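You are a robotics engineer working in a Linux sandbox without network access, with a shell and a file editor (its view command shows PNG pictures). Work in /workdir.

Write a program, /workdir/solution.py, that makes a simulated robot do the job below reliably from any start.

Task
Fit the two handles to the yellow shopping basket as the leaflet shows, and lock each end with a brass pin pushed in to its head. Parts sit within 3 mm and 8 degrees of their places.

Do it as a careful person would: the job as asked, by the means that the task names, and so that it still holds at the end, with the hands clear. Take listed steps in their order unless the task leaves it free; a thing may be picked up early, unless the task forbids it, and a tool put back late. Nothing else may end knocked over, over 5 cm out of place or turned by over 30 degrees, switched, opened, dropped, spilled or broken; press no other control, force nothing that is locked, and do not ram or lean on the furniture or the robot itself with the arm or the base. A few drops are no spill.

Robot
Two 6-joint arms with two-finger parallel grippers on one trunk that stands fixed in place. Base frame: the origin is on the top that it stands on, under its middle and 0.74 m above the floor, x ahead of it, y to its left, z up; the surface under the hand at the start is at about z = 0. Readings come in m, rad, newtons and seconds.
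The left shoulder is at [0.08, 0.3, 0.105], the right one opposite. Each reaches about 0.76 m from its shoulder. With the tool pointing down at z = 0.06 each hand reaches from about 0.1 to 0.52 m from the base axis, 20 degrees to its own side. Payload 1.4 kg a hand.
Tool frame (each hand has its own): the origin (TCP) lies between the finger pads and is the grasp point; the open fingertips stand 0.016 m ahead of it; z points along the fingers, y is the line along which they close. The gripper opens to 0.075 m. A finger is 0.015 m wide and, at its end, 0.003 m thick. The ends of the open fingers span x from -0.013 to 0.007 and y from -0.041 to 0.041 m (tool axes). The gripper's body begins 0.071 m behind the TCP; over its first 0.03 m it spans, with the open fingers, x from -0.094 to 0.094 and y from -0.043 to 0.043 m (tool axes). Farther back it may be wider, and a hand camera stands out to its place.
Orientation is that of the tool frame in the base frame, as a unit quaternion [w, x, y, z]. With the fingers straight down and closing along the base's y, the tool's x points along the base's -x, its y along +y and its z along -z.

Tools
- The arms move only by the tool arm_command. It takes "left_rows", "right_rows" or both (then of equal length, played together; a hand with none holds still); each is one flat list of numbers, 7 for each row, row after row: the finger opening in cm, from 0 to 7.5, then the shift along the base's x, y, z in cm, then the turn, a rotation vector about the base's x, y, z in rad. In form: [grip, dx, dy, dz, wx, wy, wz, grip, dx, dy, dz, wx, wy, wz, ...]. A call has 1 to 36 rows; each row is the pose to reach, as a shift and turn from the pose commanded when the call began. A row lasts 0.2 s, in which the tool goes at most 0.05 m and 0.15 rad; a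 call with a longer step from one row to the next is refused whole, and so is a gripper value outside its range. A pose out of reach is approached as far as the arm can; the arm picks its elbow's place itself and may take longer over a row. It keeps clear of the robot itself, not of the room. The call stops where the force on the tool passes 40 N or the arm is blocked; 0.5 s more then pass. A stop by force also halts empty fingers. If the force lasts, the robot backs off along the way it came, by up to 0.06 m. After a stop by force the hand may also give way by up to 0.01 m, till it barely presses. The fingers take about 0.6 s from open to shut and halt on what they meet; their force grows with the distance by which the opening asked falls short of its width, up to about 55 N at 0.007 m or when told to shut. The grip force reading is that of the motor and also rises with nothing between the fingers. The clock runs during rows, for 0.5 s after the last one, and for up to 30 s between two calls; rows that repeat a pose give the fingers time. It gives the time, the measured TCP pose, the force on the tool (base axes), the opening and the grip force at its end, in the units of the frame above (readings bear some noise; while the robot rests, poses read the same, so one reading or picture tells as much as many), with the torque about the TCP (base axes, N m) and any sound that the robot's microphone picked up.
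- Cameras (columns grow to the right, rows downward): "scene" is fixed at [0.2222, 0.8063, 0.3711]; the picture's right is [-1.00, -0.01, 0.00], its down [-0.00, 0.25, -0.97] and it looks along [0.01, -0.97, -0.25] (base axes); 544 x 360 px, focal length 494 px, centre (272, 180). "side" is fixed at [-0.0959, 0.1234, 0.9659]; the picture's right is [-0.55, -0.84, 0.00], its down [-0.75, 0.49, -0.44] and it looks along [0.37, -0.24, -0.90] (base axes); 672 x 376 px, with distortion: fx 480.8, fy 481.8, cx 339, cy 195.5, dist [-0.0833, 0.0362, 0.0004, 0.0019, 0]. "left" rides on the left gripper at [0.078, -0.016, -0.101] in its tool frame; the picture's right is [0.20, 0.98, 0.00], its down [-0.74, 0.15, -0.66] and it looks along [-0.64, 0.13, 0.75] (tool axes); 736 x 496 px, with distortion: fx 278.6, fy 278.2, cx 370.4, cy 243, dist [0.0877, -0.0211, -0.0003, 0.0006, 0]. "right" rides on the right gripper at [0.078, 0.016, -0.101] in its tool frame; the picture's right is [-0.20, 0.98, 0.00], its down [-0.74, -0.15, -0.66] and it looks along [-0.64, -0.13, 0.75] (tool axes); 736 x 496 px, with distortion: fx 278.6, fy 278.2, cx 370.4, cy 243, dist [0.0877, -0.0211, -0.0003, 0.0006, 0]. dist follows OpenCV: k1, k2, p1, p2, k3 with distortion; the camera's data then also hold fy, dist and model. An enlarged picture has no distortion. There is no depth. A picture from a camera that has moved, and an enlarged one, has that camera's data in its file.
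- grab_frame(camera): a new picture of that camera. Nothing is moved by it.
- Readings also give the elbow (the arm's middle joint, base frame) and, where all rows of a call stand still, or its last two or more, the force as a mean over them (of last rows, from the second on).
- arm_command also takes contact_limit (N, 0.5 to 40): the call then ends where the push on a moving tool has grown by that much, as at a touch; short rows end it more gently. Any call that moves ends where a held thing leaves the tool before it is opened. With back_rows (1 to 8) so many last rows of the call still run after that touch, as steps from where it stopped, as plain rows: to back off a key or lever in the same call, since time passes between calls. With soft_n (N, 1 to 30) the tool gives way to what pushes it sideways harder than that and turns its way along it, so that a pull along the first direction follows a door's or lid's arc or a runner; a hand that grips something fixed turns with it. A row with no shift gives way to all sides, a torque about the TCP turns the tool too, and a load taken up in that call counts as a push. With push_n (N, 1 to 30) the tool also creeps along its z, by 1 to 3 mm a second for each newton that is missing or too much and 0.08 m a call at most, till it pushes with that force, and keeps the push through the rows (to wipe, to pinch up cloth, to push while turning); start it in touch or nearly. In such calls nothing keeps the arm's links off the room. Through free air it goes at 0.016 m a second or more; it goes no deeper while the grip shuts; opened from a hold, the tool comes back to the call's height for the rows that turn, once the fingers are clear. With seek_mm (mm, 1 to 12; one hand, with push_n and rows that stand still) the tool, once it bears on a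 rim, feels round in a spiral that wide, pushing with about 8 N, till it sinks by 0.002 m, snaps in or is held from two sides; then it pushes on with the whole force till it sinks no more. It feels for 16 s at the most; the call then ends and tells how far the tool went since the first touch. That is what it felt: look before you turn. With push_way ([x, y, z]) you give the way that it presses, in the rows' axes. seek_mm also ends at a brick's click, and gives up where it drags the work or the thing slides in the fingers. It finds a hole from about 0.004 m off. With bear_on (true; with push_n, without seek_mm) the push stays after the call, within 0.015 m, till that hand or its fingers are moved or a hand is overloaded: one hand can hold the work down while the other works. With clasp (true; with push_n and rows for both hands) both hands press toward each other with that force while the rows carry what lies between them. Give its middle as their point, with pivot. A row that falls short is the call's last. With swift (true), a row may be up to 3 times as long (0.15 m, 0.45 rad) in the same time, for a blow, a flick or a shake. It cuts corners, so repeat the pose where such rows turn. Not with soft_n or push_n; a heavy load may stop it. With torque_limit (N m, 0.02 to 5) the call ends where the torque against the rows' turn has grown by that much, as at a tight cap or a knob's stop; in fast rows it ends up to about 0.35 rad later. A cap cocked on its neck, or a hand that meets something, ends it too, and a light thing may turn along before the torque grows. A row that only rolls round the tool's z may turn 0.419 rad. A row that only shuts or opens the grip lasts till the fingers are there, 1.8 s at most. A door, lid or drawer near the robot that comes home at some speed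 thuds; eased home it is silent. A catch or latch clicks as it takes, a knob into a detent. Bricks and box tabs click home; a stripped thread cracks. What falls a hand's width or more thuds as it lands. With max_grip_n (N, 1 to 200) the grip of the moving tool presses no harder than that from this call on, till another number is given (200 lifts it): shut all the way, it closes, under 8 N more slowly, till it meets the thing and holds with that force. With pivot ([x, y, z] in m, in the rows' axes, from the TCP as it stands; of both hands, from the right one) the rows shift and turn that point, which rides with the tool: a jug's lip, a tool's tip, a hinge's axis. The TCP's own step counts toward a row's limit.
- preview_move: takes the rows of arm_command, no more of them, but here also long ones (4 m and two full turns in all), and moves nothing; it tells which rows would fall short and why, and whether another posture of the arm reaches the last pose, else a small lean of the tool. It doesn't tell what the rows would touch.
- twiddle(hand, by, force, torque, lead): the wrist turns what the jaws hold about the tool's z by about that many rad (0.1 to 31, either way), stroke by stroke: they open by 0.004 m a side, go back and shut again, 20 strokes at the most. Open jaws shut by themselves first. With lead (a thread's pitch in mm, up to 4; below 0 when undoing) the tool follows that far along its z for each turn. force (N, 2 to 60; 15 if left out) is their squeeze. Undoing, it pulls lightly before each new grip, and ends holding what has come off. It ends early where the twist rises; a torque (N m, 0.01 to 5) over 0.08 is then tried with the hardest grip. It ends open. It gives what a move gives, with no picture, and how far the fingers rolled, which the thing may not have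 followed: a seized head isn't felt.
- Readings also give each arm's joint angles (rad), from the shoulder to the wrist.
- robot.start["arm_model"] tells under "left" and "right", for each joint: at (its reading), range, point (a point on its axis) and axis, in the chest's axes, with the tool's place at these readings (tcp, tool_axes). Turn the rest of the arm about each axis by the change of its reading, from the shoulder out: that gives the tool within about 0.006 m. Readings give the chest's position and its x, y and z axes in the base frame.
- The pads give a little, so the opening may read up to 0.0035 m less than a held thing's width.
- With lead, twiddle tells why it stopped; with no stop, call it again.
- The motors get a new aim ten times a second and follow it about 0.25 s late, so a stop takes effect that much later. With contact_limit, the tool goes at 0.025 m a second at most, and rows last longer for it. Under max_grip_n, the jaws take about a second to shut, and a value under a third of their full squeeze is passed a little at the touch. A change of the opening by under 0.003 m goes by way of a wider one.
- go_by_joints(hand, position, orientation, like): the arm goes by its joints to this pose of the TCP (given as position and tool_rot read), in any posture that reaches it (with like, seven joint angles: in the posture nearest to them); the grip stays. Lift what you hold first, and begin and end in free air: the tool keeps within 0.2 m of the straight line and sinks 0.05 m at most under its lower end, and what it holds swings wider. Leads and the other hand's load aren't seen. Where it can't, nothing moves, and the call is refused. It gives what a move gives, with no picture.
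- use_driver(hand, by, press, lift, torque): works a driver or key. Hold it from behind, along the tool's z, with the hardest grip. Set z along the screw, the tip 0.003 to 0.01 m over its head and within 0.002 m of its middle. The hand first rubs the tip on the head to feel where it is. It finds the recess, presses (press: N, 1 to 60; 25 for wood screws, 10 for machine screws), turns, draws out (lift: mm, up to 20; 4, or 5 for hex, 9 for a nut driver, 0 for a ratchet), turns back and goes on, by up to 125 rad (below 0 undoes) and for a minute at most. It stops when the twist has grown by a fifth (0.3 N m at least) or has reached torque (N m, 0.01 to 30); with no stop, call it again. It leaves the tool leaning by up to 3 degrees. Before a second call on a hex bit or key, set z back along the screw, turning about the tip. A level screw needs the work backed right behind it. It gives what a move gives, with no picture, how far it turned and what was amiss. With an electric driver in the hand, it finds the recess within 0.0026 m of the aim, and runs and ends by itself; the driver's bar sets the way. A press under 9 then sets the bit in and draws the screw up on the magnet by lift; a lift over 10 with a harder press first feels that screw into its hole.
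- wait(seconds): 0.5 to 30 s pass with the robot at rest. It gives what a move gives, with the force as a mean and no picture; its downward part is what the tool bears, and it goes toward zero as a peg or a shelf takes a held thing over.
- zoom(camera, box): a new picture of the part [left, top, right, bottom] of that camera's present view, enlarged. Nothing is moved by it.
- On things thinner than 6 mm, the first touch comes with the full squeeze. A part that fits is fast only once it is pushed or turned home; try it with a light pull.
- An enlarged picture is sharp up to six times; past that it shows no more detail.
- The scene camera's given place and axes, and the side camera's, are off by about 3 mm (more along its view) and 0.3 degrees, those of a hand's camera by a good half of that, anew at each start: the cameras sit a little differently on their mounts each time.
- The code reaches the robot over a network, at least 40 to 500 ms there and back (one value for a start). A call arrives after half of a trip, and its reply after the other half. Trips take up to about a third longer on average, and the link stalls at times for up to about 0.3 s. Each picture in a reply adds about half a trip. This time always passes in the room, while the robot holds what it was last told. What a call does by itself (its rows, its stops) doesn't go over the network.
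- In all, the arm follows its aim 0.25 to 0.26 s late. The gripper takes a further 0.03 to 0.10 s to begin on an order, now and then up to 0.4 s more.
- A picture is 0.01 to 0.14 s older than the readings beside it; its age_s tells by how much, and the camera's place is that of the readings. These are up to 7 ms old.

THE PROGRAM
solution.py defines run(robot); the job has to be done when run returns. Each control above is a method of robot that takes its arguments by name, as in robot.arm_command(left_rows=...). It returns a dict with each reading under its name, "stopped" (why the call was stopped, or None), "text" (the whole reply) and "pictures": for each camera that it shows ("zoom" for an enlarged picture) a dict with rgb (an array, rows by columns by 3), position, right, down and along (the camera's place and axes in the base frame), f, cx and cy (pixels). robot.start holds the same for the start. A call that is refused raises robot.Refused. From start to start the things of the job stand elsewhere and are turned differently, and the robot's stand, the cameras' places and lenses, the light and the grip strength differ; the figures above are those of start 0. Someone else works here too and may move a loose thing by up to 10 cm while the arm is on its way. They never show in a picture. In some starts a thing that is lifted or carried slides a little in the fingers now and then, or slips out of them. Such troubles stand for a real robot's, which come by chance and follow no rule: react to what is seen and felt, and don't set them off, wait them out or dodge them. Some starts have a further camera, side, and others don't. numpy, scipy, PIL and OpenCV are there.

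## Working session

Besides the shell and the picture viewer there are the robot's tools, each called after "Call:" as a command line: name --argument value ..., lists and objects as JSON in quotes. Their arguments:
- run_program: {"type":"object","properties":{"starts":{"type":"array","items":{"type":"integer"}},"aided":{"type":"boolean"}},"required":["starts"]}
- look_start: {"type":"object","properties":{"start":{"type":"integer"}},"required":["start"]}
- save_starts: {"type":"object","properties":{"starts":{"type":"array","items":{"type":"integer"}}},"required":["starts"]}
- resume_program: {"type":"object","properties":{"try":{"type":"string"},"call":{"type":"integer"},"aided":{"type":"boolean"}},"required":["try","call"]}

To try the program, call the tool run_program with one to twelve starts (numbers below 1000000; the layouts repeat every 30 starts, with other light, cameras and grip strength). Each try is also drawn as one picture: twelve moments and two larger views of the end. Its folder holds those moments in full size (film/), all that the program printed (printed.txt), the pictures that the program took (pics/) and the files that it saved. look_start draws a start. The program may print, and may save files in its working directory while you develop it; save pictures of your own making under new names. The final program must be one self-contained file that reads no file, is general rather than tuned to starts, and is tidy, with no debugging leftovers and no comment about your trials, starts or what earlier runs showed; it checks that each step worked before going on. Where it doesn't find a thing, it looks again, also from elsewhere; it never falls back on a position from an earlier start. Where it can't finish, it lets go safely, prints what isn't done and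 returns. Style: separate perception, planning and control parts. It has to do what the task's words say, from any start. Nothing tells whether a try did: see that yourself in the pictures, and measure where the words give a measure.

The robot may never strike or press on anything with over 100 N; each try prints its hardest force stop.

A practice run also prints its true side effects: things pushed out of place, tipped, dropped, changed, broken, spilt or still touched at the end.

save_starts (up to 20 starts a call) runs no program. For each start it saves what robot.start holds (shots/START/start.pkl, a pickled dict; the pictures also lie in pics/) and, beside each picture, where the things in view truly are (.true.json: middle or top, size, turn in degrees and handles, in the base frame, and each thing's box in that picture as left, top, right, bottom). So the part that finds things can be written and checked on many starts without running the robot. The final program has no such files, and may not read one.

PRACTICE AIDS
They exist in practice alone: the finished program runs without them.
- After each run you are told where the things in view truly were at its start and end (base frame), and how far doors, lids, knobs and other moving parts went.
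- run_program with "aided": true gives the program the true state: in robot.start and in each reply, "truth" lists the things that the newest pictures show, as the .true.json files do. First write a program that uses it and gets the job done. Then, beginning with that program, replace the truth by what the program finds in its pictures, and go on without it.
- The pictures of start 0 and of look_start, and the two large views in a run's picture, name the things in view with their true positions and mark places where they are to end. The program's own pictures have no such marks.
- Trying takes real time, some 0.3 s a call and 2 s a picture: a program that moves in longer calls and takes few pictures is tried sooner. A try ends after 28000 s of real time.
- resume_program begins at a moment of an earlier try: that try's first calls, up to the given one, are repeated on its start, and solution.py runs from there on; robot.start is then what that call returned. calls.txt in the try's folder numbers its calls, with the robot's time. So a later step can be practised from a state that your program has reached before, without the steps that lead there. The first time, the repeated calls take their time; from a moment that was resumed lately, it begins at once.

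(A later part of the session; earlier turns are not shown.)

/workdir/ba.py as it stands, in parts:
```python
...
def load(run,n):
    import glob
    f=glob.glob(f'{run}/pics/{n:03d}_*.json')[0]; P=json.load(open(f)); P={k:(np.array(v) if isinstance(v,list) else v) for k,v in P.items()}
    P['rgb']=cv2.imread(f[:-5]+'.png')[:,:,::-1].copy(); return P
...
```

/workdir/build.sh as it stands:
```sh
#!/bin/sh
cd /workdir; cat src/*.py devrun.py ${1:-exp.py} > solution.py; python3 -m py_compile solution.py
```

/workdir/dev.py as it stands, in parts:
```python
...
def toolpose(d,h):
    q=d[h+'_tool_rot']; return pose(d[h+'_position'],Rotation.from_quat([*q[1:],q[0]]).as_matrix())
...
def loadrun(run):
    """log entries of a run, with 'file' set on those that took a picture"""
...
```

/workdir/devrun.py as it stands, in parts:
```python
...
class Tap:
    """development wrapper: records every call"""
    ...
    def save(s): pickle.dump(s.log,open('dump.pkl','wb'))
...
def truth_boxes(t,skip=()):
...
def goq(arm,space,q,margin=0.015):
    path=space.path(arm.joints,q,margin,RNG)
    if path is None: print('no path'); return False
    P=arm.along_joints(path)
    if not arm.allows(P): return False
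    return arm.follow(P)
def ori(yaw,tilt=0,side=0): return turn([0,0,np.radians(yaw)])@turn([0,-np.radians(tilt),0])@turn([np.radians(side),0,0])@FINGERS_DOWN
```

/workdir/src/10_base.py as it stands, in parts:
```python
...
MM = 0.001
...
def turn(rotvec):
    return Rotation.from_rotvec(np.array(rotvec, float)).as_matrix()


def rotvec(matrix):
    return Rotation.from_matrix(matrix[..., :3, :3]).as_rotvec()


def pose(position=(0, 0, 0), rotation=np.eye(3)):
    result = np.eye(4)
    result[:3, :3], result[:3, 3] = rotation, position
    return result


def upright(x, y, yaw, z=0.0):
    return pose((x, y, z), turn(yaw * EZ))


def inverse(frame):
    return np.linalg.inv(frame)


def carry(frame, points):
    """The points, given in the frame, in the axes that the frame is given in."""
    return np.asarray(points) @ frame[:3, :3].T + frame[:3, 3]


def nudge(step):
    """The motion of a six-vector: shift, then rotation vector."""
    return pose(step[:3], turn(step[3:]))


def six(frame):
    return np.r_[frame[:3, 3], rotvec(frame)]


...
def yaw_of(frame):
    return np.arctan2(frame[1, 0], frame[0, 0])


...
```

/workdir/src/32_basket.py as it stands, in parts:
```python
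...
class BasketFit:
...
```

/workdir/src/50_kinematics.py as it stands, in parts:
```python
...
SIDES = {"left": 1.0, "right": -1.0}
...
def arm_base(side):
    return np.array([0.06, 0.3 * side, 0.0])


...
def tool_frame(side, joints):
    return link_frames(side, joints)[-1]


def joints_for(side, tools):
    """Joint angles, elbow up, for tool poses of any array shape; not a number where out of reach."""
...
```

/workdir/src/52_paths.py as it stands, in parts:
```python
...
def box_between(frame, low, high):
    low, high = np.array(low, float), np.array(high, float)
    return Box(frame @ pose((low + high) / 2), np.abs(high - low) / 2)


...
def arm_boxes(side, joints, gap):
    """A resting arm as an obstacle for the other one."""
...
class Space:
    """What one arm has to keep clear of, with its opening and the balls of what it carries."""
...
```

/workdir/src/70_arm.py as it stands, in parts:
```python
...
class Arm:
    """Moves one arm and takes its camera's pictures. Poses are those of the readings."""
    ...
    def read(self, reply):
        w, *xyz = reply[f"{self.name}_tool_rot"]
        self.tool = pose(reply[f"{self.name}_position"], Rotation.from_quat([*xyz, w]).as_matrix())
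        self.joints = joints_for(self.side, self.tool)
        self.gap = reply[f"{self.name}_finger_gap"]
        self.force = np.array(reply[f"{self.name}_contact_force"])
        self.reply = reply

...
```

View /workdir/tmp/a.png

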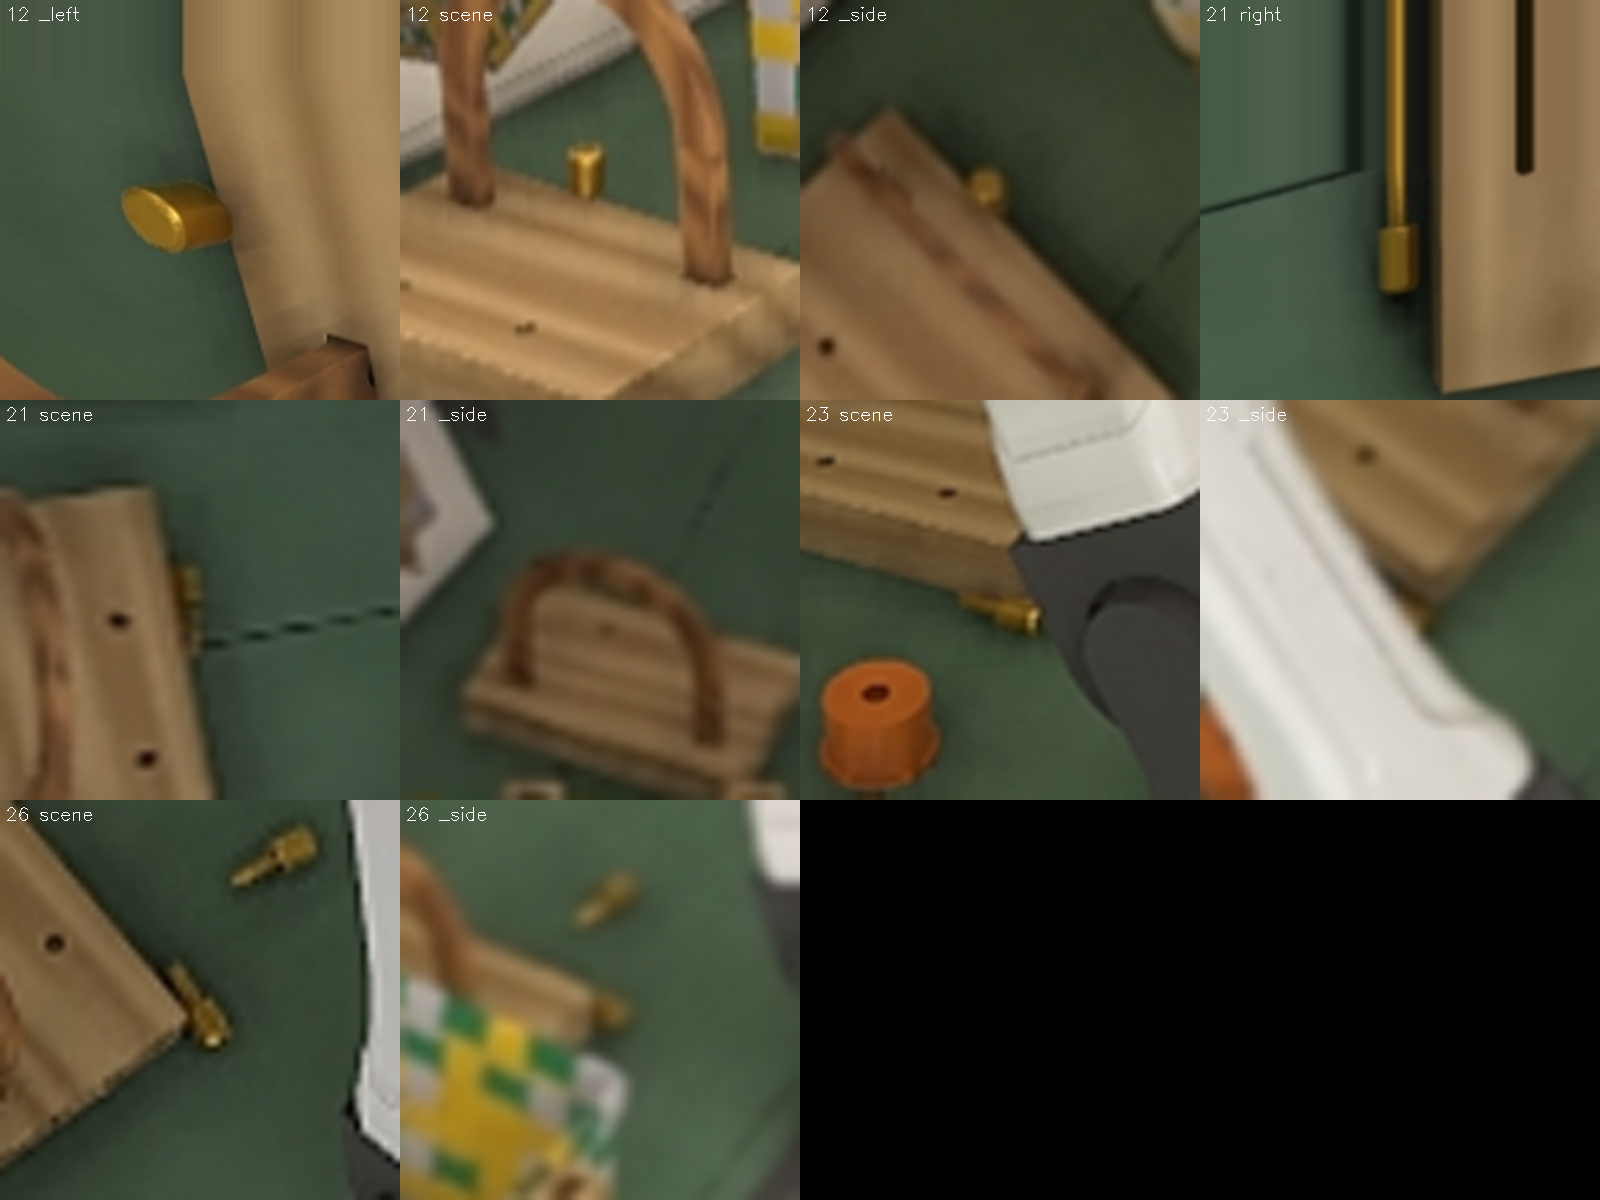

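```bash
cd /workdir; cat > src/55_calibration.py <<'E'


# =============================================================================
# Perception: where the hands truly are
# =============================================================================

class Calibration:
    """A Kalman filter over both arms' errors and the basket's place, fed by sights of the basket.

    Per arm: joint offsets, passing joint errors (play and sag), the foot's tilt and the camera's seat.
    """

    OFFSET, PASSING, FOOT, SEAT, SIZE = slice(0, 6), slice(6, 12), slice(12, 15), slice(15, 21), 21
    PASSING_SPREAD = np.radians([0.18, 0.15, 0.15, 0.25, 0.2, 0.2])
    SPREAD = np.r_[np.radians([1.2, 0.8, 0.8, 1.2, 2.0, 2.0]), PASSING_SPREAD, np.radians([0.3, 0.3, 0.01]),
                   np.full(3, 1.3 * MM), np.radians([0.15, 0.15, 0.15])]
    BASKET = slice(2 * SIZE, 2 * SIZE + 3)

    def __init__(self):
        self.state = np.zeros(2 * self.SIZE + 3)
        self.covariance = np.diag(np.r_[self.SPREAD, self.SPREAD, np.ones(3)] ** 2)

    def _of(self, side):
        return slice(0, self.SIZE) if side > 0 else slice(self.SIZE, 2 * self.SIZE)

    def _foot(self, side, errors):
        return pose(arm_base(side), turn(errors[self.FOOT])) @ pose(-arm_base(side))

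    def true_tool(self, side, joints, state=None):
        errors = (self.state if state is None else state)[self._of(side)]
        return self._foot(side, errors) @ tool_frame(side, joints + errors[self.OFFSET] + errors[self.PASSING])

    def read_tools(self, side, tools):
        """The poses to command so that the tool truly comes to these."""
        errors = self.state[self._of(side)]
        joints = joints_for(side, inverse(self._foot(side, errors)) @ tools)
        return tool_frame(side, joints - errors[self.OFFSET] - errors[self.PASSING])

    def seat(self, side, state=None):
        return nudge((self.state if state is None else state)[self._of(side)][self.SEAT])

    @property
    def basket(self):
        return upright(*self.state[self.BASKET])

    def moved(self, side, travel):
        """Passing errors fade as the joints travel."""
        keep = np.exp(-np.minimum(np.abs(travel) / 0.01, 0.3) - np.abs(travel).sum() / 1.5)
        index = np.arange(len(self.state))[self._of(side)][self.PASSING]
        self.state[index] *= keep
        self.covariance[index] *= keep[:, None]
        self.covariance[:, index] *= keep
        self.covariance[index, index] += (1 - keep ** 2) * self.PASSING_SPREAD ** 2

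    def basket_moved(self, frame):
        """Forgets where the basket stood and starts again from that pose."""
        self.state[self.BASKET] = (*frame[:2, 3], yaw_of(frame))
        self.covariance[self.BASKET] = self.covariance[:, self.BASKET] = 0
        self.covariance[self.BASKET, self.BASKET] = np.diag([0.05, 0.05, 0.3]) ** 2

    def sight(self, side, joints, mount, fit, limit=40.0):
        """Learns from a fit of the standing basket. Tells whether it agreed with what was known."""
        def miss(state):
            camera = self.true_tool(side, joints, state) @ mount @ self.seat(side, state)
            return six(inverse(camera @ fit.frame) @ upright(*state[self.BASKET]))

        noise = 3 * np.linalg.inv(fit.information) + np.diag(np.r_[np.full(3, 0.15 * MM), np.full(3, 0.001)] ** 2)
        used = np.r_[np.arange(len(self.state))[self._of(side)], np.arange(len(self.state))[self.BASKET]]
        state, slopes = self.state, np.zeros((6, len(self.state)))
        for _ in range(2):
            here = miss(state)
            for index in used:
                slopes[:, index] = (miss(state + 1e-5 * (np.arange(len(state)) == index)) - here) / 1e-5
            surprise = slopes @ (state - self.state) - here
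            weight = np.linalg.inv(slopes @ self.covariance @ slopes.T + noise)
            gain = self.covariance @ slopes.T @ weight
            state = self.state + gain @ surprise
        self.surprise = surprise @ weight @ surprise
        if self.surprise > limit:
            return False
        self.state, self.covariance = state, self.covariance - gain @ slopes @ self.covariance
        self.covariance = (self.covariance + self.covariance.T) / 2
        return True
E
cat > t2.py <<'E'
from dev import *
import time
D=pickle.load(open('tmp/cal8.pkl','rb'))
B=upright(.29,.06,0)
C=Calibration(); C.basket_moved(upright(.28,.07,.02))
l=[d for d in D if d['h']=='left']; r=[d for d in D if d['h']=='right']
last={}
for d in [x for p in zip(l[::-1],r) for x in p]:
    s=SIDES[d['h']]; j=joints_for(s,d['tool']); C.moved(s,j-last.get(s,j)); last[s]=j
    cam=C.true_tool(s,j)@d['mount']@C.seat(s)
    e=six(inverse(cam)@B@inverse(d['fit']))*[1e3,1e3,1e3,57.3,57.3,57.3]
    tcp=(carry(B@inverse(d['fit']),(0,0,.128))-carry(cam,(0,0,.128)))*1e3
    t0=time.time(); ok=C.sight(s,j,d['mount'],BasketFit(d['fit'],d['info'],1,100),1e9)
    print(d['h'][0],'tcp err',tcp.round(1),'rot',e[3:].round(2),'chi %.1f'%C.surprise,(C.state[-3:]*[1e3,1e3,57.3]).round(1),'%.2f'%(time.time()-t0))
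for s in (1,-1):
    x=C.state[C._of(s)]; print(np.degrees(x[:15]).round(2),(x[15:18]*1e3).round(1),np.degrees(x[18:]).round(2))
E
python3 t2.py
```

```text
l tcp err [-1.2  0.3  1.3] rot [ 1.84 -2.65 -0.19] chi 3.2 [291.7  54.4   0.2] 0.03
r tcp err [ 0.7 -3.1 -1.9] rot [-1.38 -0.75  1.49] chi 2.8 [294.2  60.8   0.6] 0.03
l tcp err [-3.5  3.6 -6.6] rot [ 0.59 -0.72  1.64] chi 9.7 [291.1  62.7   0.8] 0.03
r tcp err [-1.6  0.6 -1.1] rot [-0.79 -0.44  0.37] chi 3.6 [289.2  61.6   0.3] 0.02
l tcp err [-0.7  1.3 -1.1] rot [0.28 0.01 0.07] chi 3.9 [289.8  60.5   0.3] 0.02
r tcp err [ 0.1 -0.5 -0.1] rot [ 0.01 -0.23  0.18] chi 0.4 [289.6  60.5   0.2] 0.02
l tcp err [3.3 0.7 1.4] rot [-0.18 -0.01 -0.23] chi 5.1 [289.2  59.9   0.3] 0.02
r tcp err [-0.9 -1.5 -1.6] rot [-0.19 -0.41  0.1 ] chi 2.5 [289.9  60.8   0.5] 0.02
l tcp err [ 3.4 -2.3  1.7] rot [-0.01  0.09  0.67] chi 4.0 [289.5  60.8   0.6] 0.02
r tcp err [-1.3 -1.  -0.9] rot [-0.24 -0.21  0.48] chi 2.0 [289.4  60.9   0.6] 0.03
l tcp err [ 0.6  1.2 -1.4] rot [-0.27 -0.29  0.3 ] chi 3.0 [289.3  60.6   0.6] 0.03
r tcp err [ 1.8 -1.2  0.4] rot [ 0.17 -0.65  0.04] chi 3.7 [288.9  60.7   0.5] 0.03
l tcp err [ 0.7 -0.5  0. ] rot [ 0.2  -0.63  0.23] chi 3.0 [288.9  60.5   0.5] 0.03
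r tcp err [ 0.8 -2.5  1. ] rot [ 0.25 -0.55  0.32] chi 4.2 [288.9  60.8   0.5] 0.03
l tcp err [1.7 0.  0.2] rot [-0.05 -0.43  0.17] chi 0.8 [288.8  61.    0.5] 0.03
r tcp err [ 2.1 -1.9 -0.7] rot [ 0.24 -0.62  0.3 ] chi 1.8 [288.9  61.1   0.5] 0.04
l tcp err [ 2.5 -1.9  1.3] rot [-0.09 -0.56  0.14] chi 1.8 [288.7  61.    0.6] 0.03
r tcp err [ 0.4 -0.5 -2.1] rot [ 0.03 -0.39  0.49] chi 4.1 [288.5  61.2   0.5] 0.04
l tcp err [ 2.1  0.8 -0.6] rot [-0.17 -0.26  0.37] chi 1.1 [288.4  61.2   0.5] 0.03
r tcp err [ 0.5 -1.8 -0.3] rot [-0.39  0.12  0.32] chi 2.8 [288.5  61.5   0.6] 0.05
l tcp err [ 2.5 -1.9 -0.4] rot [-0.14 -0.27  0.62] chi 1.0 [288.5  61.4   0.6] 0.04
r tcp err [-1.3 -2.  -0.9] rot [-0.13  0.29  0.52] chi 1.5 [288.6  61.5   0.6] 0.04
l tcp err [ 0.7  0.4 -1. ] rot [-0.22 -0.47  0.33] chi 4.2 [288.6  61.4   0.6] 0.04
r tcp err [ 1.1 -1.  -1.6] rot [ 0.14 -0.59  0.52] chi 2.8 [288.5  61.6   0.6] 0.03
l tcp err [ 0.7 -0.2 -0.5] rot [ 0.51 -0.01  0.69] chi 2.9 [288.6  61.6   0.6] 0.04
r tcp err [ 1.8 -1.3  2.1] rot [-0.44 -0.16 -0.29] chi 6.9 [288.4  61.9   0.6] 0.03
l tcp err [ 1.5 -1.8 -0.1] rot [-0.09 -0.07  0.6 ] chi 0.3 [288.4  61.9   0.6] 0.04
r tcp err [ 3.9 -2.6  0.7] rot [ 0.13 -0.05  0.52] chi 7.7 [288.1  62.    0.5] 0.03
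l tcp err [ 2.2 -1.  -0.8] rot [-0.29 -0.26  0.27] chi 2.3 [288.1  62.    0.5] 0.04
r tcp err [-1.1 -3.3 -0.1] rot [-0.03  0.28  0.67] chi 1.6 [288.1  62.    0.5] 0.04
l tcp err [ 3.9 -1.9  1.7] rot [ 0.22 -0.56  0.18] chi 1.9 [288.1  61.9   0.5] 0.04
r tcp err [ 0.6 -1.3  0.1] rot [-0.35 -0.29  0.3 ] chi 1.4 [288.1  61.8   0.5] 0.03
l tcp err [ 2.8 -1.4  0.5] rot [ 0.04 -0.55  0.15] chi 0.7 [288.1  61.8   0.5] 0.04
r tcp err [ 2.2 -1.8  0.4] rot [ 0.01 -0.07  0.16] chi 2.0 [288.1  61.7   0.5] 0.03
l tcp err [ 2.3 -0.6 -1.3] rot [-0.26 -0.05  0.43] chi 1.8 [287.9  61.8   0.5] 0.03
r tcp err [ 1.8 -2.2 -2.3] rot [ 0.06 -0.53  0.61] chi 5.6 [288.   62.1   0.5] 0.03
l tcp err [ 1.7 -1.7 -1.2] rot [-0.    0.09  0.38] chi 2.2 [288.   62.    0.5] 0.04
r tcp err [ 0.5 -1.2 -0.3] rot [-0.24 -0.22  0.24] chi 0.5 [288.   62.    0.5] 0.03
l tcp err [ 1.2 -1.4 -0.2] rot [-0.32 -0.28  0.48] chi 2.4 [288.   61.9   0.5] 0.04
r tcp err [ 0.1 -1.4 -0.3] rot [-0.17  0.37  0.22] chi 1.2 [288.   61.9   0.5] 0.04
l tcp err [ 3.1 -2.  -0.6] rot [-0.22 -0.54  0.32] chi 1.5 [288.   62.    0.5] 0.04
r tcp err [ 3.9 -2.8  0.5] rot [0.01 0.06 0.61] chi 5.4 [287.9  62.    0.5] 0.04
l tcp err [ 2.4 -0.6  0.5] rot [-0.09 -0.19  0.16] chi 2.3 [288.   61.9   0.5] 0.04
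r tcp err [-1.8 -2.4 -0.9] rot [-0.55 -0.1   0.23] chi 4.5 [288.1  62.1   0.5] 0.03
[ 1.67  0.31  1.35 -0.05 -2.98 -2.74  0.1  -0.09 -0.03  0.15  0.01  0.08 -0.08 -0.82  0.  ] [-0.4 -1.2 -0.7] [-0.09 -0.13 -0.07]
[ 0.7  -0.27  1.05 -0.64 -1.56 -1.74 -0.01 -0.14 -0.02  0.18 -0.07  0.05  0.16 -0.02  0.  ] [ 0.2  0.4 -0.6] [-0.1  -0.1  -0.08]
```

```bash
cd /workdir; cat > t.py <<'E'
from dev import *
for run in (8,):
  L=loadrun(run)
  for h in SIDES:
    prev=None; R=[]
    for e in L:
        if e['name']=='arm_command' and h+'_rows' in e['kw'] and prev is not None:
            r=np.array(e['kw'][h+'_rows'][-7:]); a=toolpose(prev,h); b=toolpose(e['read'],h)
            want=pose(a[:3,3]+r[1:4]/100,turn(r[4:])@a[:3,:3])
            R.append(np.r_[(b[:3,3]-want[:3,3])*1e3,np.degrees(rotvec(b@inverse(want))),np.degrees(joints_for(SIDES[h],b)-joints_for(SIDES[h],want)),np.sign(joints_for(SIDES[h],b)-joints_for(SIDES[h],a))[:3]])
        prev=e['read']
    R=np.array(R); print(R.round(1)); print('autocorr',[np.corrcoef(R[1:,i],R[:-1,i])[0,1].round(2) for i in range(6)]); print(np.cumsum(R[:,:3],0).round(1)[::3])
print(L[6]['text'])
E
python3 t.py
```

```text
[[ 0.2  0.   0.1  0.1  0.1 -0.1 -0.1  0.1 -0.2  0.1  0.1 -0.1  1.  -1.   1. ]
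 [ 0.  -0.1  0.4 -0.  -0.  -0.  -0.   0.  -0.1  0.1  0.   0.  -1.   1.  -1. ]
 [-0.3  0.8 -0.5  0.   0.1  0.2  0.1 -0.1  0.1  0.1 -0.   0.1 -1.  -1.   1. ]
 [-0.   0.3 -0.2  0.1  0.1 -0.1  0.   0.  -0.   0.1  0.  -0.1  1.   1.  -1. ]
 [ 0.5 -2.6 -0.9 -0.1 -0.1 -0.3 -0.3  0.2  0.1 -0.4 -0.   0.  -1.  -1.   1. ]
 [-1.3  2.4  2.7 -0.5  0.   0.1 -0.1 -0.9  0.2  0.2 -0.2  0.2 -1.   1.   1. ]
 [ 1.5 -1.7 -1.1  0.8  0.2 -0.   0.4  1.  -0.4 -0.  -0.2 -0.5 -1.  -1.   1. ]
 [ 0.4  1.2 -1.5  0.2  0.   0.1  0.2 -0.   0.3 -0.1  0.2 -0.1  1.  -1.  -1. ]
 [ 0.2  0.1  1.8 -0.2 -0.4  0.1  0.2 -0.2 -0.2  0.2 -0.3 -0.1  1.   1.   1. ]
 [-1.8  1.1  0.1 -0.4  0.1  0.1  0.1 -0.6  0.7 -0.3 -0.3  0.1 -1.   1.  -1. ]
 [ 1.8 -2.  -1.8  0.4  0.2 -0.2 -0.4  0.8 -0.4 -0.1  0.3  0.2  1.  -1.   1. ]
 [-0.4  0.2  0.5  0.1  0.1  0.5 -0.1 -0.3 -0.   0.   0.3  0.7  1.  -1.   1. ]
 [-2.7  2.   0.9 -0.1  0.6  0.1  0.1 -0.4  0.   0.7 -0.5  0.2 -1.   1.  -1. ]
 [ 1.4 -0.9 -1.4  0.1 -0.8 -0.  -0.2 -0.2  0.3 -0.9  0.4  0.2  1.   1.  -1. ]
 [ 0.4 -1.6  1.   0.1  0.1  0.3  0.2  0.7 -0.7  0.3 -0.1  0.2 -1.  -1.   1. ]
 [-1.2 -0.3 -0.5  0.1 -0.   0.3 -0.4  0.4 -0.1  0.3  0.2  0.8 -1.  -1.   1. ]
 [-0.5  1.6 -0.4  0.  -0.3 -0.6  0.4 -0.1  0.2  0.3 -0.  -1.3  1.   1.  -1. ]
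 [ 2.3 -0.4  2.2 -0.4  0.   0.3  0.5  0.1 -0.5  0.1 -0.4 -0.1 -1.  -1.   1. ]
 [ 1.1 -1.3 -2.4  0.5  0.1 -0.1 -0.7  0.3  0.4 -0.5  0.6  0.4  1.  -1.  -1. ]
 [-2.  -0.3  0.9  0.3  0.1  0.4 -0.4  0.5 -0.7  1.2  0.   1.  -1.   1.  -1. ]
 [-0.4  1.2 -0.1  0.6 -0.6 -0.3  0.1 -0.2 -0.1 -0.   0.5 -0.5  1.  -1.   1. ]
 [-1.2 -0.4  0.2  0.2  0.7  0.2 -0.1  0.1 -0.1  0.4  0.2  0.5 -1.  -1.  -1. ]
 [ 1.1  0.2 -0.5 -0.2 -0.   0.   0.2  0.2 -0.  -0.1 -0.2 -0.2 -1.  -1.  -1. ]
 [ 0.1 -0.3 -1.1 -0.1 -0.1 -0.  -0.  -0.1  0.4 -0.3  0.   0.  -1.  -1.  -1. ]
 [-0.4  0.6  3.   0.2 -0.3 -0.4 -0.2 -0.3 -0.4  0.5  0.2 -0.4  1.   1.   1. ]
 [ 0.8 -1.6 -2.5  0.2 -0.1  0.1 -0.3  0.1  0.3 -0.7  0.2  0.5  1.   1.  -1. ]
 [ 1.5 -2.   0.8 -0.4  0.7 -0.1 -0.2  1.  -1.2  0.9 -0.3  0.3  1.  -1.  -1. ]]
autocorr [np.float64(-0.22), np.float64(-0.34), np.float64(-0.6), np.float64(-0.11), np.float64(-0.41), np.float64(-0.42)]
[[ 0.2  0.   0.1]
 [-0.2  1.1 -0.1]
 [ 0.6 -0.7  0.5]
 [-0.7  1.6  0.9]
 [-2.   1.7  0.6]
 [-1.3 -1.  -0.3]
 [ 1.5 -1.2 -0.9]
 [-2.1 -0.7  0.2]
 [-1.3 -0.1  1.6]]
[[-1.1  1.  -1.3 -0.1  0.2  0.1  0.4 -0.2  0.4 -0.  -0.3 -0.2  1.  -1.   1. ]
 [-0.1 -0.2  0.1  0.  -0.  -0.1 -0.1 -0.  -0.   0.  -0.  -0.1 -1.  -1.  -1. ]
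 [ 3.8 -3.6  1.   0.2  0.1  0.  -1.1 -0.5  0.4 -0.2  0.7  1.   1.   1.   1. ]
 [-3.   2.6 -0.8 -0.1 -0.4 -0.1  0.8 -0.2  0.4 -0.5 -0.5 -0.7 -1.   1.  -1. ]
 [ 0.7  0.6 -0.3 -0.2  0.6 -0.  -0.3  0.6 -0.7  0.6  0.6  0.   1.  -1.   1. ]
 [-0.1 -1.1  0.3  0.4  0.3  0.3 -0.3 -0.4  0.4 -0.2  0.6  0.5 -1.   1.  -1. ]
 [-1.7  0.9  0.5 -0.2 -0.1 -0.   0.4  0.1 -0.2  0.2 -0.4 -0.4 -1.   1.  -1. ]
 [ 3.1 -1.1 -2.6 -0.1  0.1  0.1 -0.8 -0.1  0.7 -0.6  0.5  0.8  1.  -1.  -1. ]
 [-1.   1.9  2.2 -0.1 -0.1 -0.3  0.6  0.5 -1.1  0.6 -0.5 -0.7  1.  -1.  -1. ]
 [-0.3 -0.6  0.2 -0.   0.  -0.2 -0.1 -0.1  0.1  0.  -0.1 -0.1 -1.   1.   1. ]
 [-0.1 -0.3  0.  -0.3  0.2 -0.1  0.1  0.3 -0.4  0.5 -0.2 -0.   1.  -1.   1. ]
 [ 0.1 -1.   1.4  0.1 -0.3 -0.3 -0.  -0.4  0.2 -0.2 -0.2 -0.2  1.   1.  -1. ]
 [-0.5  0.8 -2.8 -0.4  0.4  0.6 -0.   0.4 -0.   0.1  0.5  0.5  1.  -1.   1. ]
 [ 0.8  1.   0.3 -0.7 -0.1 -0.1  0.5  0.5 -0.7  0.4 -0.8 -0.2 -1.  -1.   1. ]
 [-1.5 -0.6  1.3 -0.2 -0.3 -0.1  0.2 -0.3 -0.1  0.2 -0.4 -0.2 -1.   1.  -1. ]
 [-0.9  0.3  2.4  0.2  0.3 -0.7  0.   0.  -0.6  0.6  0.1 -0.8  1.   1.   1. ]
 [ 2.6 -0.7  0.3 -0.1 -0.3 -0.  -0.3  0.1 -0.1 -0.1 -0.2  0.4  1.   1.   1. ]
 [-0.2  0.3 -3.2  0.1 -0.3  0.5  0.1  0.1  0.7 -0.6  0.1  0.6 -1.  -1.   1. ]
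 [-0.5 -1.2 -0.3 -0.1  0.2 -0.3 -0.2 -0.3  0.2  0.2 -0.1 -0.2  1.   1.   1. ]
 [-0.1 -1.3 -0.6 -0.  -0.  -0.  -0.1 -0.3  0.5 -0.2  0.   0.1  1.   1.  -1. ]
 [ 0.5  2.1  0.7 -0.1  0.3  0.1  0.   0.7 -1.   0.5  0.2  0.   1.  -1.   1. ]
 [-1.9  0.7 -0.6 -0.2 -0.6  0.2  0.4 -0.6  0.7 -0.7 -0.5 -0.2 -1.   1.  -1. ]
 [ 1.8 -2.1  2.5  0.1  0.  -0.7 -0.5 -0.2 -0.3  0.4  0.  -0.3  1.   1.  -1. ]
 [-2.  -0.1  0.5 -0.1 -0.1 -0.1  0.3 -0.1  0.1  0.1 -0.3 -0.4  1.   1.  -1. ]
 [ 1.4  3.6 -2.9 -0.1 -0.3  0.7  0.2  0.7 -0.1 -0.6 -0.1  0.6 -1.  -1.   1. ]
 [ 0.6 -0.8  0.2 -0.1  0.4  0.  -0.3  0.3 -0.4  0.5  0.3  0.2 -1.  -1.  -1. ]
 [ 0.8 -1.3  0.9 -0.1  0.1 -0.5 -0.4 -0.1 -0.2  0.3 -0.2 -0.1 -1.  -1.   1. ]
 [-2.2 -1.8 -0.4  0.6  0.3 -0.  -0.4 -0.4  0.9 -0.1  0.7  0.4  1.   1.  -1. ]
 [ 3.3  2.4 -0.4  0.1 -0.  -0.3  0.1  0.4 -0.1 -0.8 -0.1 -0.5  1.  -1.  -1. ]
 [-0.1  0.9  1.3  0.1  0.1  0.4  0.   0.2 -0.5  0.4  0.3  0.2 -1.   1.  -1. ]]
autocorr [np.float64(-0.56), np.float64(-0.25), np.float64(-0.19), np.float64(0.07), np.float64(-0.35), np.float64(-0.18)]
[[-1.1  1.  -1.3]
 [-0.4 -0.2 -1. ]
 [-1.5  0.3 -0.6]
 [ 0.3  0.4 -0.8]
 [-0.2 -0.1 -2.1]
 [-1.7  0.6  1.8]
 [ 0.1 -0.9 -1.4]
 [-1.4  0.6 -1.8]
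 [-0.1  2.1 -1.7]
 [-1.  -1.8 -1. ]]
time: 10.0
left_position: [0.2714, 0.1646, 0.2316]
left_tool_rot: [0.171, 0.882, 0.437, 0.035]
left_contact_force: [2.0, -1.0, 2.3]
left_ft_torque: [0.0, 0.05, 0.01]
left_finger_gap: 0.0113
left_grip_force: 0.2
left_joint angles: [0.696, -0.309, 0.0, 1.693, 1.414, 1.499, -1.513]
left_elbow: [0.0121, 0.337, 0.3566]
right_position: [0.3289, -0.2989, 0.2688]
right_tool_rot: [0.299, -0.001, 0.954, -0.001]
right_contact_force: [-0.2, 0.3, -0.2]
right_ft_torque: [0.02, 0.0, 0.01]
right_finger_gap: 0.0748
right_grip_force: 0.1
right_joint angles: [0.007, -0.26, 0.0, 1.525, 1.269, 1.576, 0.005]
right_elbow: [0.0116, -0.2991, 0.3598]
left joints allow a turn about the tool's z of: [0.524, -3.84]
chest position: [-0.0, -0.0002, 0.1051]
chest axes: [[1.0, 0.0, 0.0], [0.0, 1.0, 0.0], [0.0, 0.0, 1.0]]
```

```bash
cd /workdir; cat > exp.py <<'E'
def run(robot):
    robot=Tap(robot); t=robot.truth
    try: go(robot,t)
    finally: robot.save()
def go(robot,t):
    arms={h:Arm(robot,h) for h in SIDES}
    W=truth_boxes(t)+[box_between(upright(0.188,-0.155,np.radians(-6)),(-.072,-.045,0),(.072,.045,.024))]
    def space(h): o=arms['right' if h=='left' else 'left']; return Space(arms[h].side,W+arm_boxes(o.side,o.joints,o.gap),arms[h].gap)
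    a=arms['right']
    goq(a,space('right'),joints_for(-1,pose((0.30,-0.10,0.2),ori(60,25))))
    t0=a.tool.copy(); cmd=np.zeros(3)
    def step(d,hold=0,n=1):
        nonlocal cmd
        d=np.array(d,float); cmd=cmd+d
        rows=[x for k in list(range(1,n+1))+[n]*hold for x in (7.5,*(d/10*k/n),0,0,0)]
        a.read(robot.arm_command(right_rows=rows))
        e=(a.tool[:3,3]-t0[:3,3])*1e3
        print('step',d,'hold',hold,'cmd',cmd.round(1),'at',e.round(1),'err',(e-cmd).round(1),'rot',np.degrees(rotvec(a.tool@inverse(t0))).round(2),'F',a.force,'t',a.reply['time'])
    step((0,0,0),5); step((0,0,0),10)
    for ax in np.eye(3):
        for s in (1,1,1,1,-1,-1,-1,-1,-1,-1,1,1): step(ax*s*0.7)
    for hold in (0,3,8):
      for d in ((10,0,0),(-10,0,0),(0,10,0),(0,-10,0),(0,0,10),(0,0,-10)): step(d,hold)
    for d in ((10,0,0),(-10,0,0),(0,10,0),(0,-10,0),(0,0,10),(0,0,-10)): step(d,0,5)
    for k in range(3):
        a.read(robot.wait(seconds=1)); print((a.tool[:3,3]-t0[:3,3])*1e3)
E
./build.sh
```

```text
(no output)
```

Call:
run_program --starts '[4]' --aided true

```text
start 4: the program ran to its end; ended at 78 s after 67 calls; force stops 0; side effects: none; picture: runs/009_start4/film.png
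truly, at the start (base frame, m): shopping basket middle [0.29, 0.06, 0.055], turned -90.0 degrees; basket handle middle [0.232, 0.252, 0.065], turned -105.0 degrees; brass pin middle [0.179, 0.183, 0.006], turned 66.0 degrees; brass pin middle [0.356, 0.186, 0.006], turned -8.0 degrees; basket handle middle [0.191, -0.13, 0.065], turned -96.0 degrees; brass pin middle [0.1, 0.061, 0.006], turned 173.0 degrees; brass pin middle [0.328, -0.09, 0.006], turned 86.0 degrees; wing nut middle [0.325, 0.395, 0.01], turned -20.0 degrees; strap guide middle [0.265, 0.37, 0.017], turned -90.0 degrees; handle holder middle [0.238, 0.276, 0.012], turned -105.0 degrees; brass spacer middle [0.265, 0.425, 0.011], turned -90.0 degrees; wing nut middle [0.325, 0.47, 0.01], turned -70.0 degrees; roller middle [0.2, 0.385, 0.011], turned -90.0 degrees; brass spacer middle [0.265, 0.475, 0.011], turned -90.0 degrees; leaflet middle [0.517, 0.057, 0.133], turned -91.0 degrees; roller middle [0.2, 0.455, 0.011], turned -90.0 degrees
truly, at the end (base frame, m): shopping basket middle [0.29, 0.06, 0.055], turned -90.0 degrees; basket handle middle [0.232, 0.252, 0.065], turned -105.0 degrees; brass pin middle [0.179, 0.183, 0.006], turned 66.0 degrees; brass pin middle [0.356, 0.186, 0.006], turned -8.0 degrees; basket handle middle [0.191, -0.13, 0.065], turned -96.0 degrees; brass pin middle [0.1, 0.061, 0.006], turned 173.0 degrees; brass pin middle [0.328, -0.09, 0.006], turned 86.0 degrees; wing nut middle [0.325, 0.395, 0.01], turned -20.0 degrees; strap guide middle [0.265, 0.37, 0.017], turned -90.0 degrees; handle holder middle [0.238, 0.276, 0.012], turned -105.0 degrees; brass spacer middle [0.265, 0.425, 0.011], turned -90.0 degrees; wing nut middle [0.325, 0.47, 0.01], turned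 -70.0 degrees; handle holder middle [0.188, -0.155, 0.012], turned -96.0 degrees; roller middle [0.2, 0.385, 0.011], turned -90.0 degrees; brass spacer middle [0.265, 0.475, 0.011], turned -90.0 degrees; leaflet middle [0.517, 0.057, 0.133], turned -91.0 degrees
 -0.09  0.26] F [0.9 1.1 0.7] t 40.6
step [10.  0.  0.] hold 3 cmd [10.  0.  0.] at [ 8.4  0.2 -0.3] err [-1.6  0.2 -0.3] rot [ 0.26 -0.27  0.14] F [-0.8 -0.4 -1. ] t 42.0
step [-10.   0.   0.] hold 3 cmd [0. 0. 0.] at [ 0.1  0.6 -1.9] err [ 0.1  0.6 -1.9] rot [ 0.22 -0.03  0.28] F [1.  0.7 0.7] t 43.4
step [ 0. 10.  0.] hold 3 cmd [ 0. 10.  0.] at [-1.9 10.  -1. ] err [-1.9 -0.  -1. ] rot [ 0.29 -0.15  0.32] F [-0.4 -1.   0.2] t 44.8
step [  0. -10.   0.] hold 3 cmd [0. 0. 0.] at [-0.6  1.8 -2.5] err [-0.6  1.8 -2.5] rot [ 0.14 -0.07  0.16] F [0.4 1.2 0.8] t 46.2
step [ 0.  0. 10.] hold 3 cmd [ 0.  0. 10.] at [-0.8  1.8  8.8] err [-0.8  1.8 -1.2] rot [ 0.38 -0.48  0.17] F [-0.3 -0.9 -0.8] t 47.6
step [  0.   0. -10.] hold 3 cmd [0. 0. 0.] at [-0.8  1.7 -2.8] err [-0.8  1.7 -2.8] rot [-0.09  0.05  0.26] F [-0.1  0.6  0.1] t 49.0
step [10.  0.  0.] hold 8 cmd [10.  0.  0.] at [ 9.   0.8 -0.9] err [-1.   0.8 -0.9] rot [ 0.21 -0.42  0.1 ] F [-0.9 -0.2 -0.3] t 51.3
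step [-10.   0.   0.] hold 8 cmd [0. 0. 0.] at [ 0.2  1.9 -1.1] err [ 0.2  1.9 -1.1] rot [ 0.29 -0.15  0.32] F [1.2 0.7 1.5] t 53.7
step [ 0. 10.  0.] hold 8 cmd [ 0. 10.  0.] at [-2.  10.9  0.2] err [-2.   0.9  0.2] rot [ 0.38 -0.09  0.35] F [-0.6 -0.5 -0.7] t 56.1
step [  0. -10.   0.] hold 8 cmd [0. 0. 0.] at [-0.7  2.4  0. ] err [-0.7  2.4  0. ] rot [ 0.26 -0.27  0.14] F [1.2 0.5 0.3] t 58.5
step [ 0.  0. 10.] hold 8 cmd [ 0.  0. 10.] at [-1.2  0.3 10. ] err [-1.2  0.3  0. ] rot [ 0.38 -0.48  0.17] F [-0.7 -0.4 -0.6] t 60.9
step [  0.   0. -10.] hold 8 cmd [0. 0. 0.] at [-0.2  1.6 -0.7] err [-0.2  1.6 -0.7] rot [ 0.1  -0.23  0.13] F [-0.1  0.   0.1] t 63.2
step [10.  0.  0.] hold 0 cmd [10.  0.  0.] at [ 7.9  1.  -0.8] err [-2.1  1.  -0.8] rot [ 0.16 -0.32  0.12] F [-1.5 -0.5 -1.1] t 64.8
step [-10.   0.   0.] hold 0 cmd [0. 0. 0.] at [ 1.2  2.6 -0.7] err [ 1.2  2.6 -0.7] rot [ 0.29 -0.15  0.32] F [0.8 0.3 0.7] t 66.4
step [ 0. 10.  0.] hold 0 cmd [ 0. 10.  0.] at [-2.1  9.2 -0.5] err [-2.1 -0.8 -0.5] rot [ 0.29 -0.15  0.32] F [-0.9 -1.   0.1] t 68.0
step [  0. -10.   0.] hold 0 cmd [0. 0. 0.] at [ 0.9  2.6 -1. ] err [ 0.9  2.6 -1. ] rot [ 0.26 -0.27  0.14] F [-0.4 -0.2 -0.6] t 69.6
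step [ 0.  0. 10.] hold 0 cmd [ 0.  0. 10.] at [-0.9  1.5 10.3] err [-0.9  1.5  0.3] rot [ 0.3  -0.4   0.28] F [-0.5 -1.2 -0.7] t 71.2
step [  0.   0. -10.] hold 0 cmd [0. 0. 0.] at [ 0.3  1.6 -0.8] err [ 0.3  1.6 -0.8] rot [ 0.14 -0.07  0.16] F [0.8 1.3 0.5] t 72.8
[ 0.1  1.7 -0.9]
[ 0.1  1.7 -0.9]
[ 0.1  1.7 -0.9]
```

```bash
cd /workdir; head -42 runs/009_start4/printed.txt | sed 's/  */ /g' | cut -c1-150
```

```text
step [0. 0. 0.] hold 5 cmd [0. 0. 0.] at [ 0. 0. -0.1] err [ 0. 0. -0.1] rot [ 0. -0. -0.] F [0.7 0.3 0. ] t 4.8
step [0. 0. 0.] hold 10 cmd [0. 0. 0.] at [0. 0. 0.] err [0. 0. 0.] rot [ 0. -0. -0.] F [0. 0.6 0.7] t 7.5
step [0.7 0. 0. ] hold 0 cmd [0.7 0. 0. ] at [ 0.1 -0.1 0. ] err [-0.6 -0.1 0. ] rot [ 0. -0. -0.] F [ 0.2 -0.7 0.7] t 8.3
step [0.7 0. 0. ] hold 0 cmd [1.4 0. 0. ] at [ 0.9 0.3 -0.4] err [-0.5 0.3 -0.4] rot [ 0.06 -0.1 -0.01] F [-1.2 -1.2 -1.3] t 9.1
step [0.7 0. 0. ] hold 0 cmd [2.1 0. 0. ] at [2. 0.8 0.5] err [-0.1 0.8 0.5] rot [ 0.17 -0.29 -0.04] F [ 0. 0.1 -1. ] t 9.9
step [0.7 0. 0. ] hold 0 cmd [2.8 0. 0. ] at [1.9 1. 0.5] err [-0.9 1. 0.5] rot [ 0.26 -0.27 0.14] F [ 0.1 0.3 -0.1] t 10.7
step [-0.7 -0. -0. ] hold 0 cmd [2.1 0. 0. ] at [1.9 1. 0.5] err [-0.2 1. 0.5] rot [ 0.26 -0.27 0.14] F [0.8 0. 0.4] t 11.5
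step [-0.7 -0. -0. ] hold 0 cmd [1.4 0. 0. ] at [1.7 1. 0.5] err [0.3 1. 0.5] rot [ 0.26 -0.27 0.14] F [ 0.5 1.3 -0.1] t 12.3
step [-0.7 -0. -0. ] hold 0 cmd [0.7 0. 0. ] at [1.7 1.1 0.5] err [1. 1.1 0.5] rot [ 0.26 -0.27 0.14] F [0.6 0.4 0.8] t 13.1
step [-0.7 -0. -0. ] hold 0 cmd [-0. 0. 0.] at [1.7 1.1 0.5] err [1.7 1.1 0.5] rot [ 0.26 -0.27 0.14] F [ 1. -0.2 0.2] t 13.9
step [-0.7 -0. -0. ] hold 0 cmd [-0.7 0. 0. ] at [0.8 1.4 0.1] err [1.5 1.4 0.1] rot [ 0.1 -0.23 0.13] F [0.6 0.5 0.1] t 14.7
step [-0.7 -0. -0. ] hold 0 cmd [-1.4 0. 0. ] at [-0.3 1.9 -0.3] err [ 1.1 1.9 -0.3] rot [ 0.2 -0.17 0.15] F [ 0.8 0.4 -0.2] t 15.5
step [0.7 0. 0. ] hold 0 cmd [-0.7 0. 0. ] at [-0.1 1.7 -0.3] err [ 0.6 1.7 -0.3] rot [ 0.2 -0.17 0.15] F [1.2 0.5 0.7] t 16.2
step [0.7 0. 0. ] hold 0 cmd [-0. 0. 0.] at [ 0.6 0.8 -0.2] err [ 0.6 0.8 -0.2] rot [ 0.2 -0.17 0.15] F [-0.6 0.2 -0.9] t 17.0
step [0. 0.7 0. ] hold 0 cmd [-0. 0.7 0. ] at [-0.1 1.7 -0.2] err [-0.1 1. -0.2] rot [ 0.2 -0.17 0.15] F [ 0.5 -0.3 0.6] t 17.8
step [0. 0.7 0. ] hold 0 cmd [-0. 1.4 0. ] at [-0.5 2.2 -0.2] err [-0.5 0.8 -0.2] rot [ 0.2 -0.17 0.15] F [ 0.1 0.5 -0.3] t 18.6
step [0. 0.7 0. ] hold 0 cmd [-0. 2.1 0. ] at [-0.9 2.4 0. ] err [-0.9 0.3 0. ] rot [ 0.2 -0.17 0.15] F [ 1.2 -1.5 -1.1] t 19.4
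step [0. 0.7 0. ] hold 0 cmd [-0. 2.8 0. ] at [-1.3 3.3 0. ] err [-1.3 0.5 0. ] rot [ 0.24 -0.02 0.18] F [-2.1 -1.7 -2.8] t 20.2
step [-0. -0.7 -0. ] hold 0 cmd [-0. 2.1 0. ] at [-1.2 3.2 0.3] err [-1.2 1.1 0.3] rot [ 0.24 -0.02 0.18] F [ 0.3 -1.2 -1.3] t 21.0
step [-0. -0.7 -0. ] hold 0 cmd [-0. 1.4 0. ] at [-0.9 2.9 0.3] err [-0.9 1.5 0.3] rot [ 0.2 -0.17 0.15] F [ 0.1 -0.8 -0.8] t 21.8
step [-0. -0.7 -0. ] hold 0 cmd [-0. 0.7 0. ] at [-0.8 2.8 0.4] err [-0.8 2.1 0.4] rot [ 0.3 -0.12 0.17] F [-1.2 -0.3 -1. ] t 22.6
step [-0. -0.7 -0. ] hold 0 cmd [-0. -0. 0.] at [-0.3 2.1 0.3] err [-0.3 2.1 0.3] rot [ 0.3 -0.12 0.17] F [ 0.5 0.5 -0.5] t 23.3
step [-0. -0.7 -0. ] hold 0 cmd [-0. -0.7 0. ] at [0.2 1.6 0.2] err [0.2 2.3 0.2] rot [ 0.26 -0.27 0.14] F [0.6 0.5 0.5] t 24.1
step [-0. -0.7 -0. ] hold 0 cmd [-0. -1.4 0. ] at [1. 0.3 0.1] err [1. 1.7 0.1] rot [ 0.26 -0.27 0.14] F [1.7 1.3 2.5] t 24.9
step [0. 0.7 0. ] hold 0 cmd [-0. -0.7 0. ] at [0.8 0.6 0.1] err [0.8 1.3 0.1] rot [ 0.26 -0.27 0.14] F [-0.6 -0.2 -0.2] t 25.7
step [0. 0.7 0. ] hold 0 cmd [-0. -0. 0.] at [0.5 1.3 0.2] err [0.5 1.3 0.2] rot [ 0.19 -0.21 0.3 ] F [ 0.4 -0.5 0. ] t 26.5
step [0. 0. 0.7] hold 0 cmd [-0. -0. 0.7] at [0.3 1.5 0.2] err [ 0.3 1.5 -0.5] rot [ 0.19 -0.21 0.3 ] F [-0.6 0.5 -1.7] t 27.3
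step [0. 0. 0.7] hold 0 cmd [-0. -0. 1.4] at [0.5 1.3 0.2] err [ 0.5 1.3 -1.2] rot [ 0.26 -0.27 0.14] F [-1.1 0.1 0.1] t 28.1
step [0. 0. 0.7] hold 0 cmd [-0. -0. 2.1] at [0.6 1.3 1.5] err [ 0.6 1.3 -0.6] rot [ 0.25 -0.3 0.29] F [-0.6 -0.6 -2. ] t 28.8
step [0. 0. 0.7] hold 0 cmd [-0. -0. 2.8] at [0.8 1.1 3.3] err [0.8 1.1 0.5] rot [ 0.31 -0.37 0.13] F [-2.1 -1.2 -3.6] t 29.6
step [-0. -0. -0.7] hold 0 cmd [-0. -0. 2.1] at [0.5 1.5 3.2] err [0.5 1.5 1.1] rot [ 0.2 -0.46 0.26] F [0.3 0.1 0.6] t 30.4
step [-0. -0. -0.7] hold 0 cmd [-0. -0. 1.4] at [-0.2 1.6 2.7] err [-0.2 1.6 1.3] rot [ 0.25 -0.3 0.29] F [0.9 0.5 0.5] t 31.2
step [-0. -0. -0.7] hold 0 cmd [-0. -0. 0.7] at [-0.1 1.3 1. ] err [-0.1 1.3 0.3] rot [ 0.2 -0.17 0.15] F [0.3 0.3 1. ] t 32.0
step [-0. -0. -0.7] hold 0 cmd [-0. -0. -0.] at [ 0.2 1.2 -0.6] err [ 0.2 1.2 -0.6] rot [ 0.2 -0.17 0.15] F [ 0.1 -0.8 -1.4] t 32.8
step [-0. -0. -0.7] hold 0 cmd [-0. -0. -0.7] at [ 0.3 1.1 -0.8] err [ 0.3 1.1 -0.1] rot [ 0.2 -0.17 0.15] F [1.7 1.4 1.1] t 33.6
step [-0. -0. -0.7] hold 0 cmd [-0. -0. -1.4] at [-0.5 1.3 -2.3] err [-0.5 1.3 -0.9] rot [ 0.14 -0.07 0.16] F [ 0.1 -0.1 0.5] t 34.3
step [0. 0. 0.7] hold 0 cmd [-0. -0. -0.7] at [-0.7 1.5 -1.9] err [-0.7 1.5 -1.2] rot [ 0.13 -0.11 0.31] F [-0.3 -1.4 -1.9] t 35.1
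step [0. 0. 0.7] hold 0 cmd [-0. -0. -0.] at [-0.3 1.2 -1.1] err [-0.3 1.2 -1.1] rot [ 0.2 -0.17 0.15] F [ 0.3 -0.7 -0.6] t 35.9
step [10. 0. 0.] hold 0 cmd [10. -0. -0.] at [ 8. 0.5 -0.9] err [-2. 0.5 -0.9] rot [ 0.26 -0.27 0.14] F [-1.6 -0.2 -1.7] t 36.7
step [-10. 0. 0.] hold 0 cmd [ 0. -0. -0.] at [ 0.5 0.7 -1.4] err [ 0.5 0.7 -1.4] rot [ 0.2 -0.17 0.15] F [0.4 0.3 0.5] t 37.5
step [ 0. 10. 0.] hold 0 cmd [ 0. 10. -0.] at [-2.5 9. -0.6] err [-2.5 -1. -0.6] rot [ 0.23 -0.05 0.34] F [-1.4 -2.4 -2.6] t 38.2
step [ 0. -10. 0.] hold 0 cmd [ 0. 0. -0.] at [ 0. 1.7 -0.8] err [ 0. 1.7 -0.8] rot [ 0.26 -0.27 0.14] F [1.4 2.3 0.8] t 39.0
```

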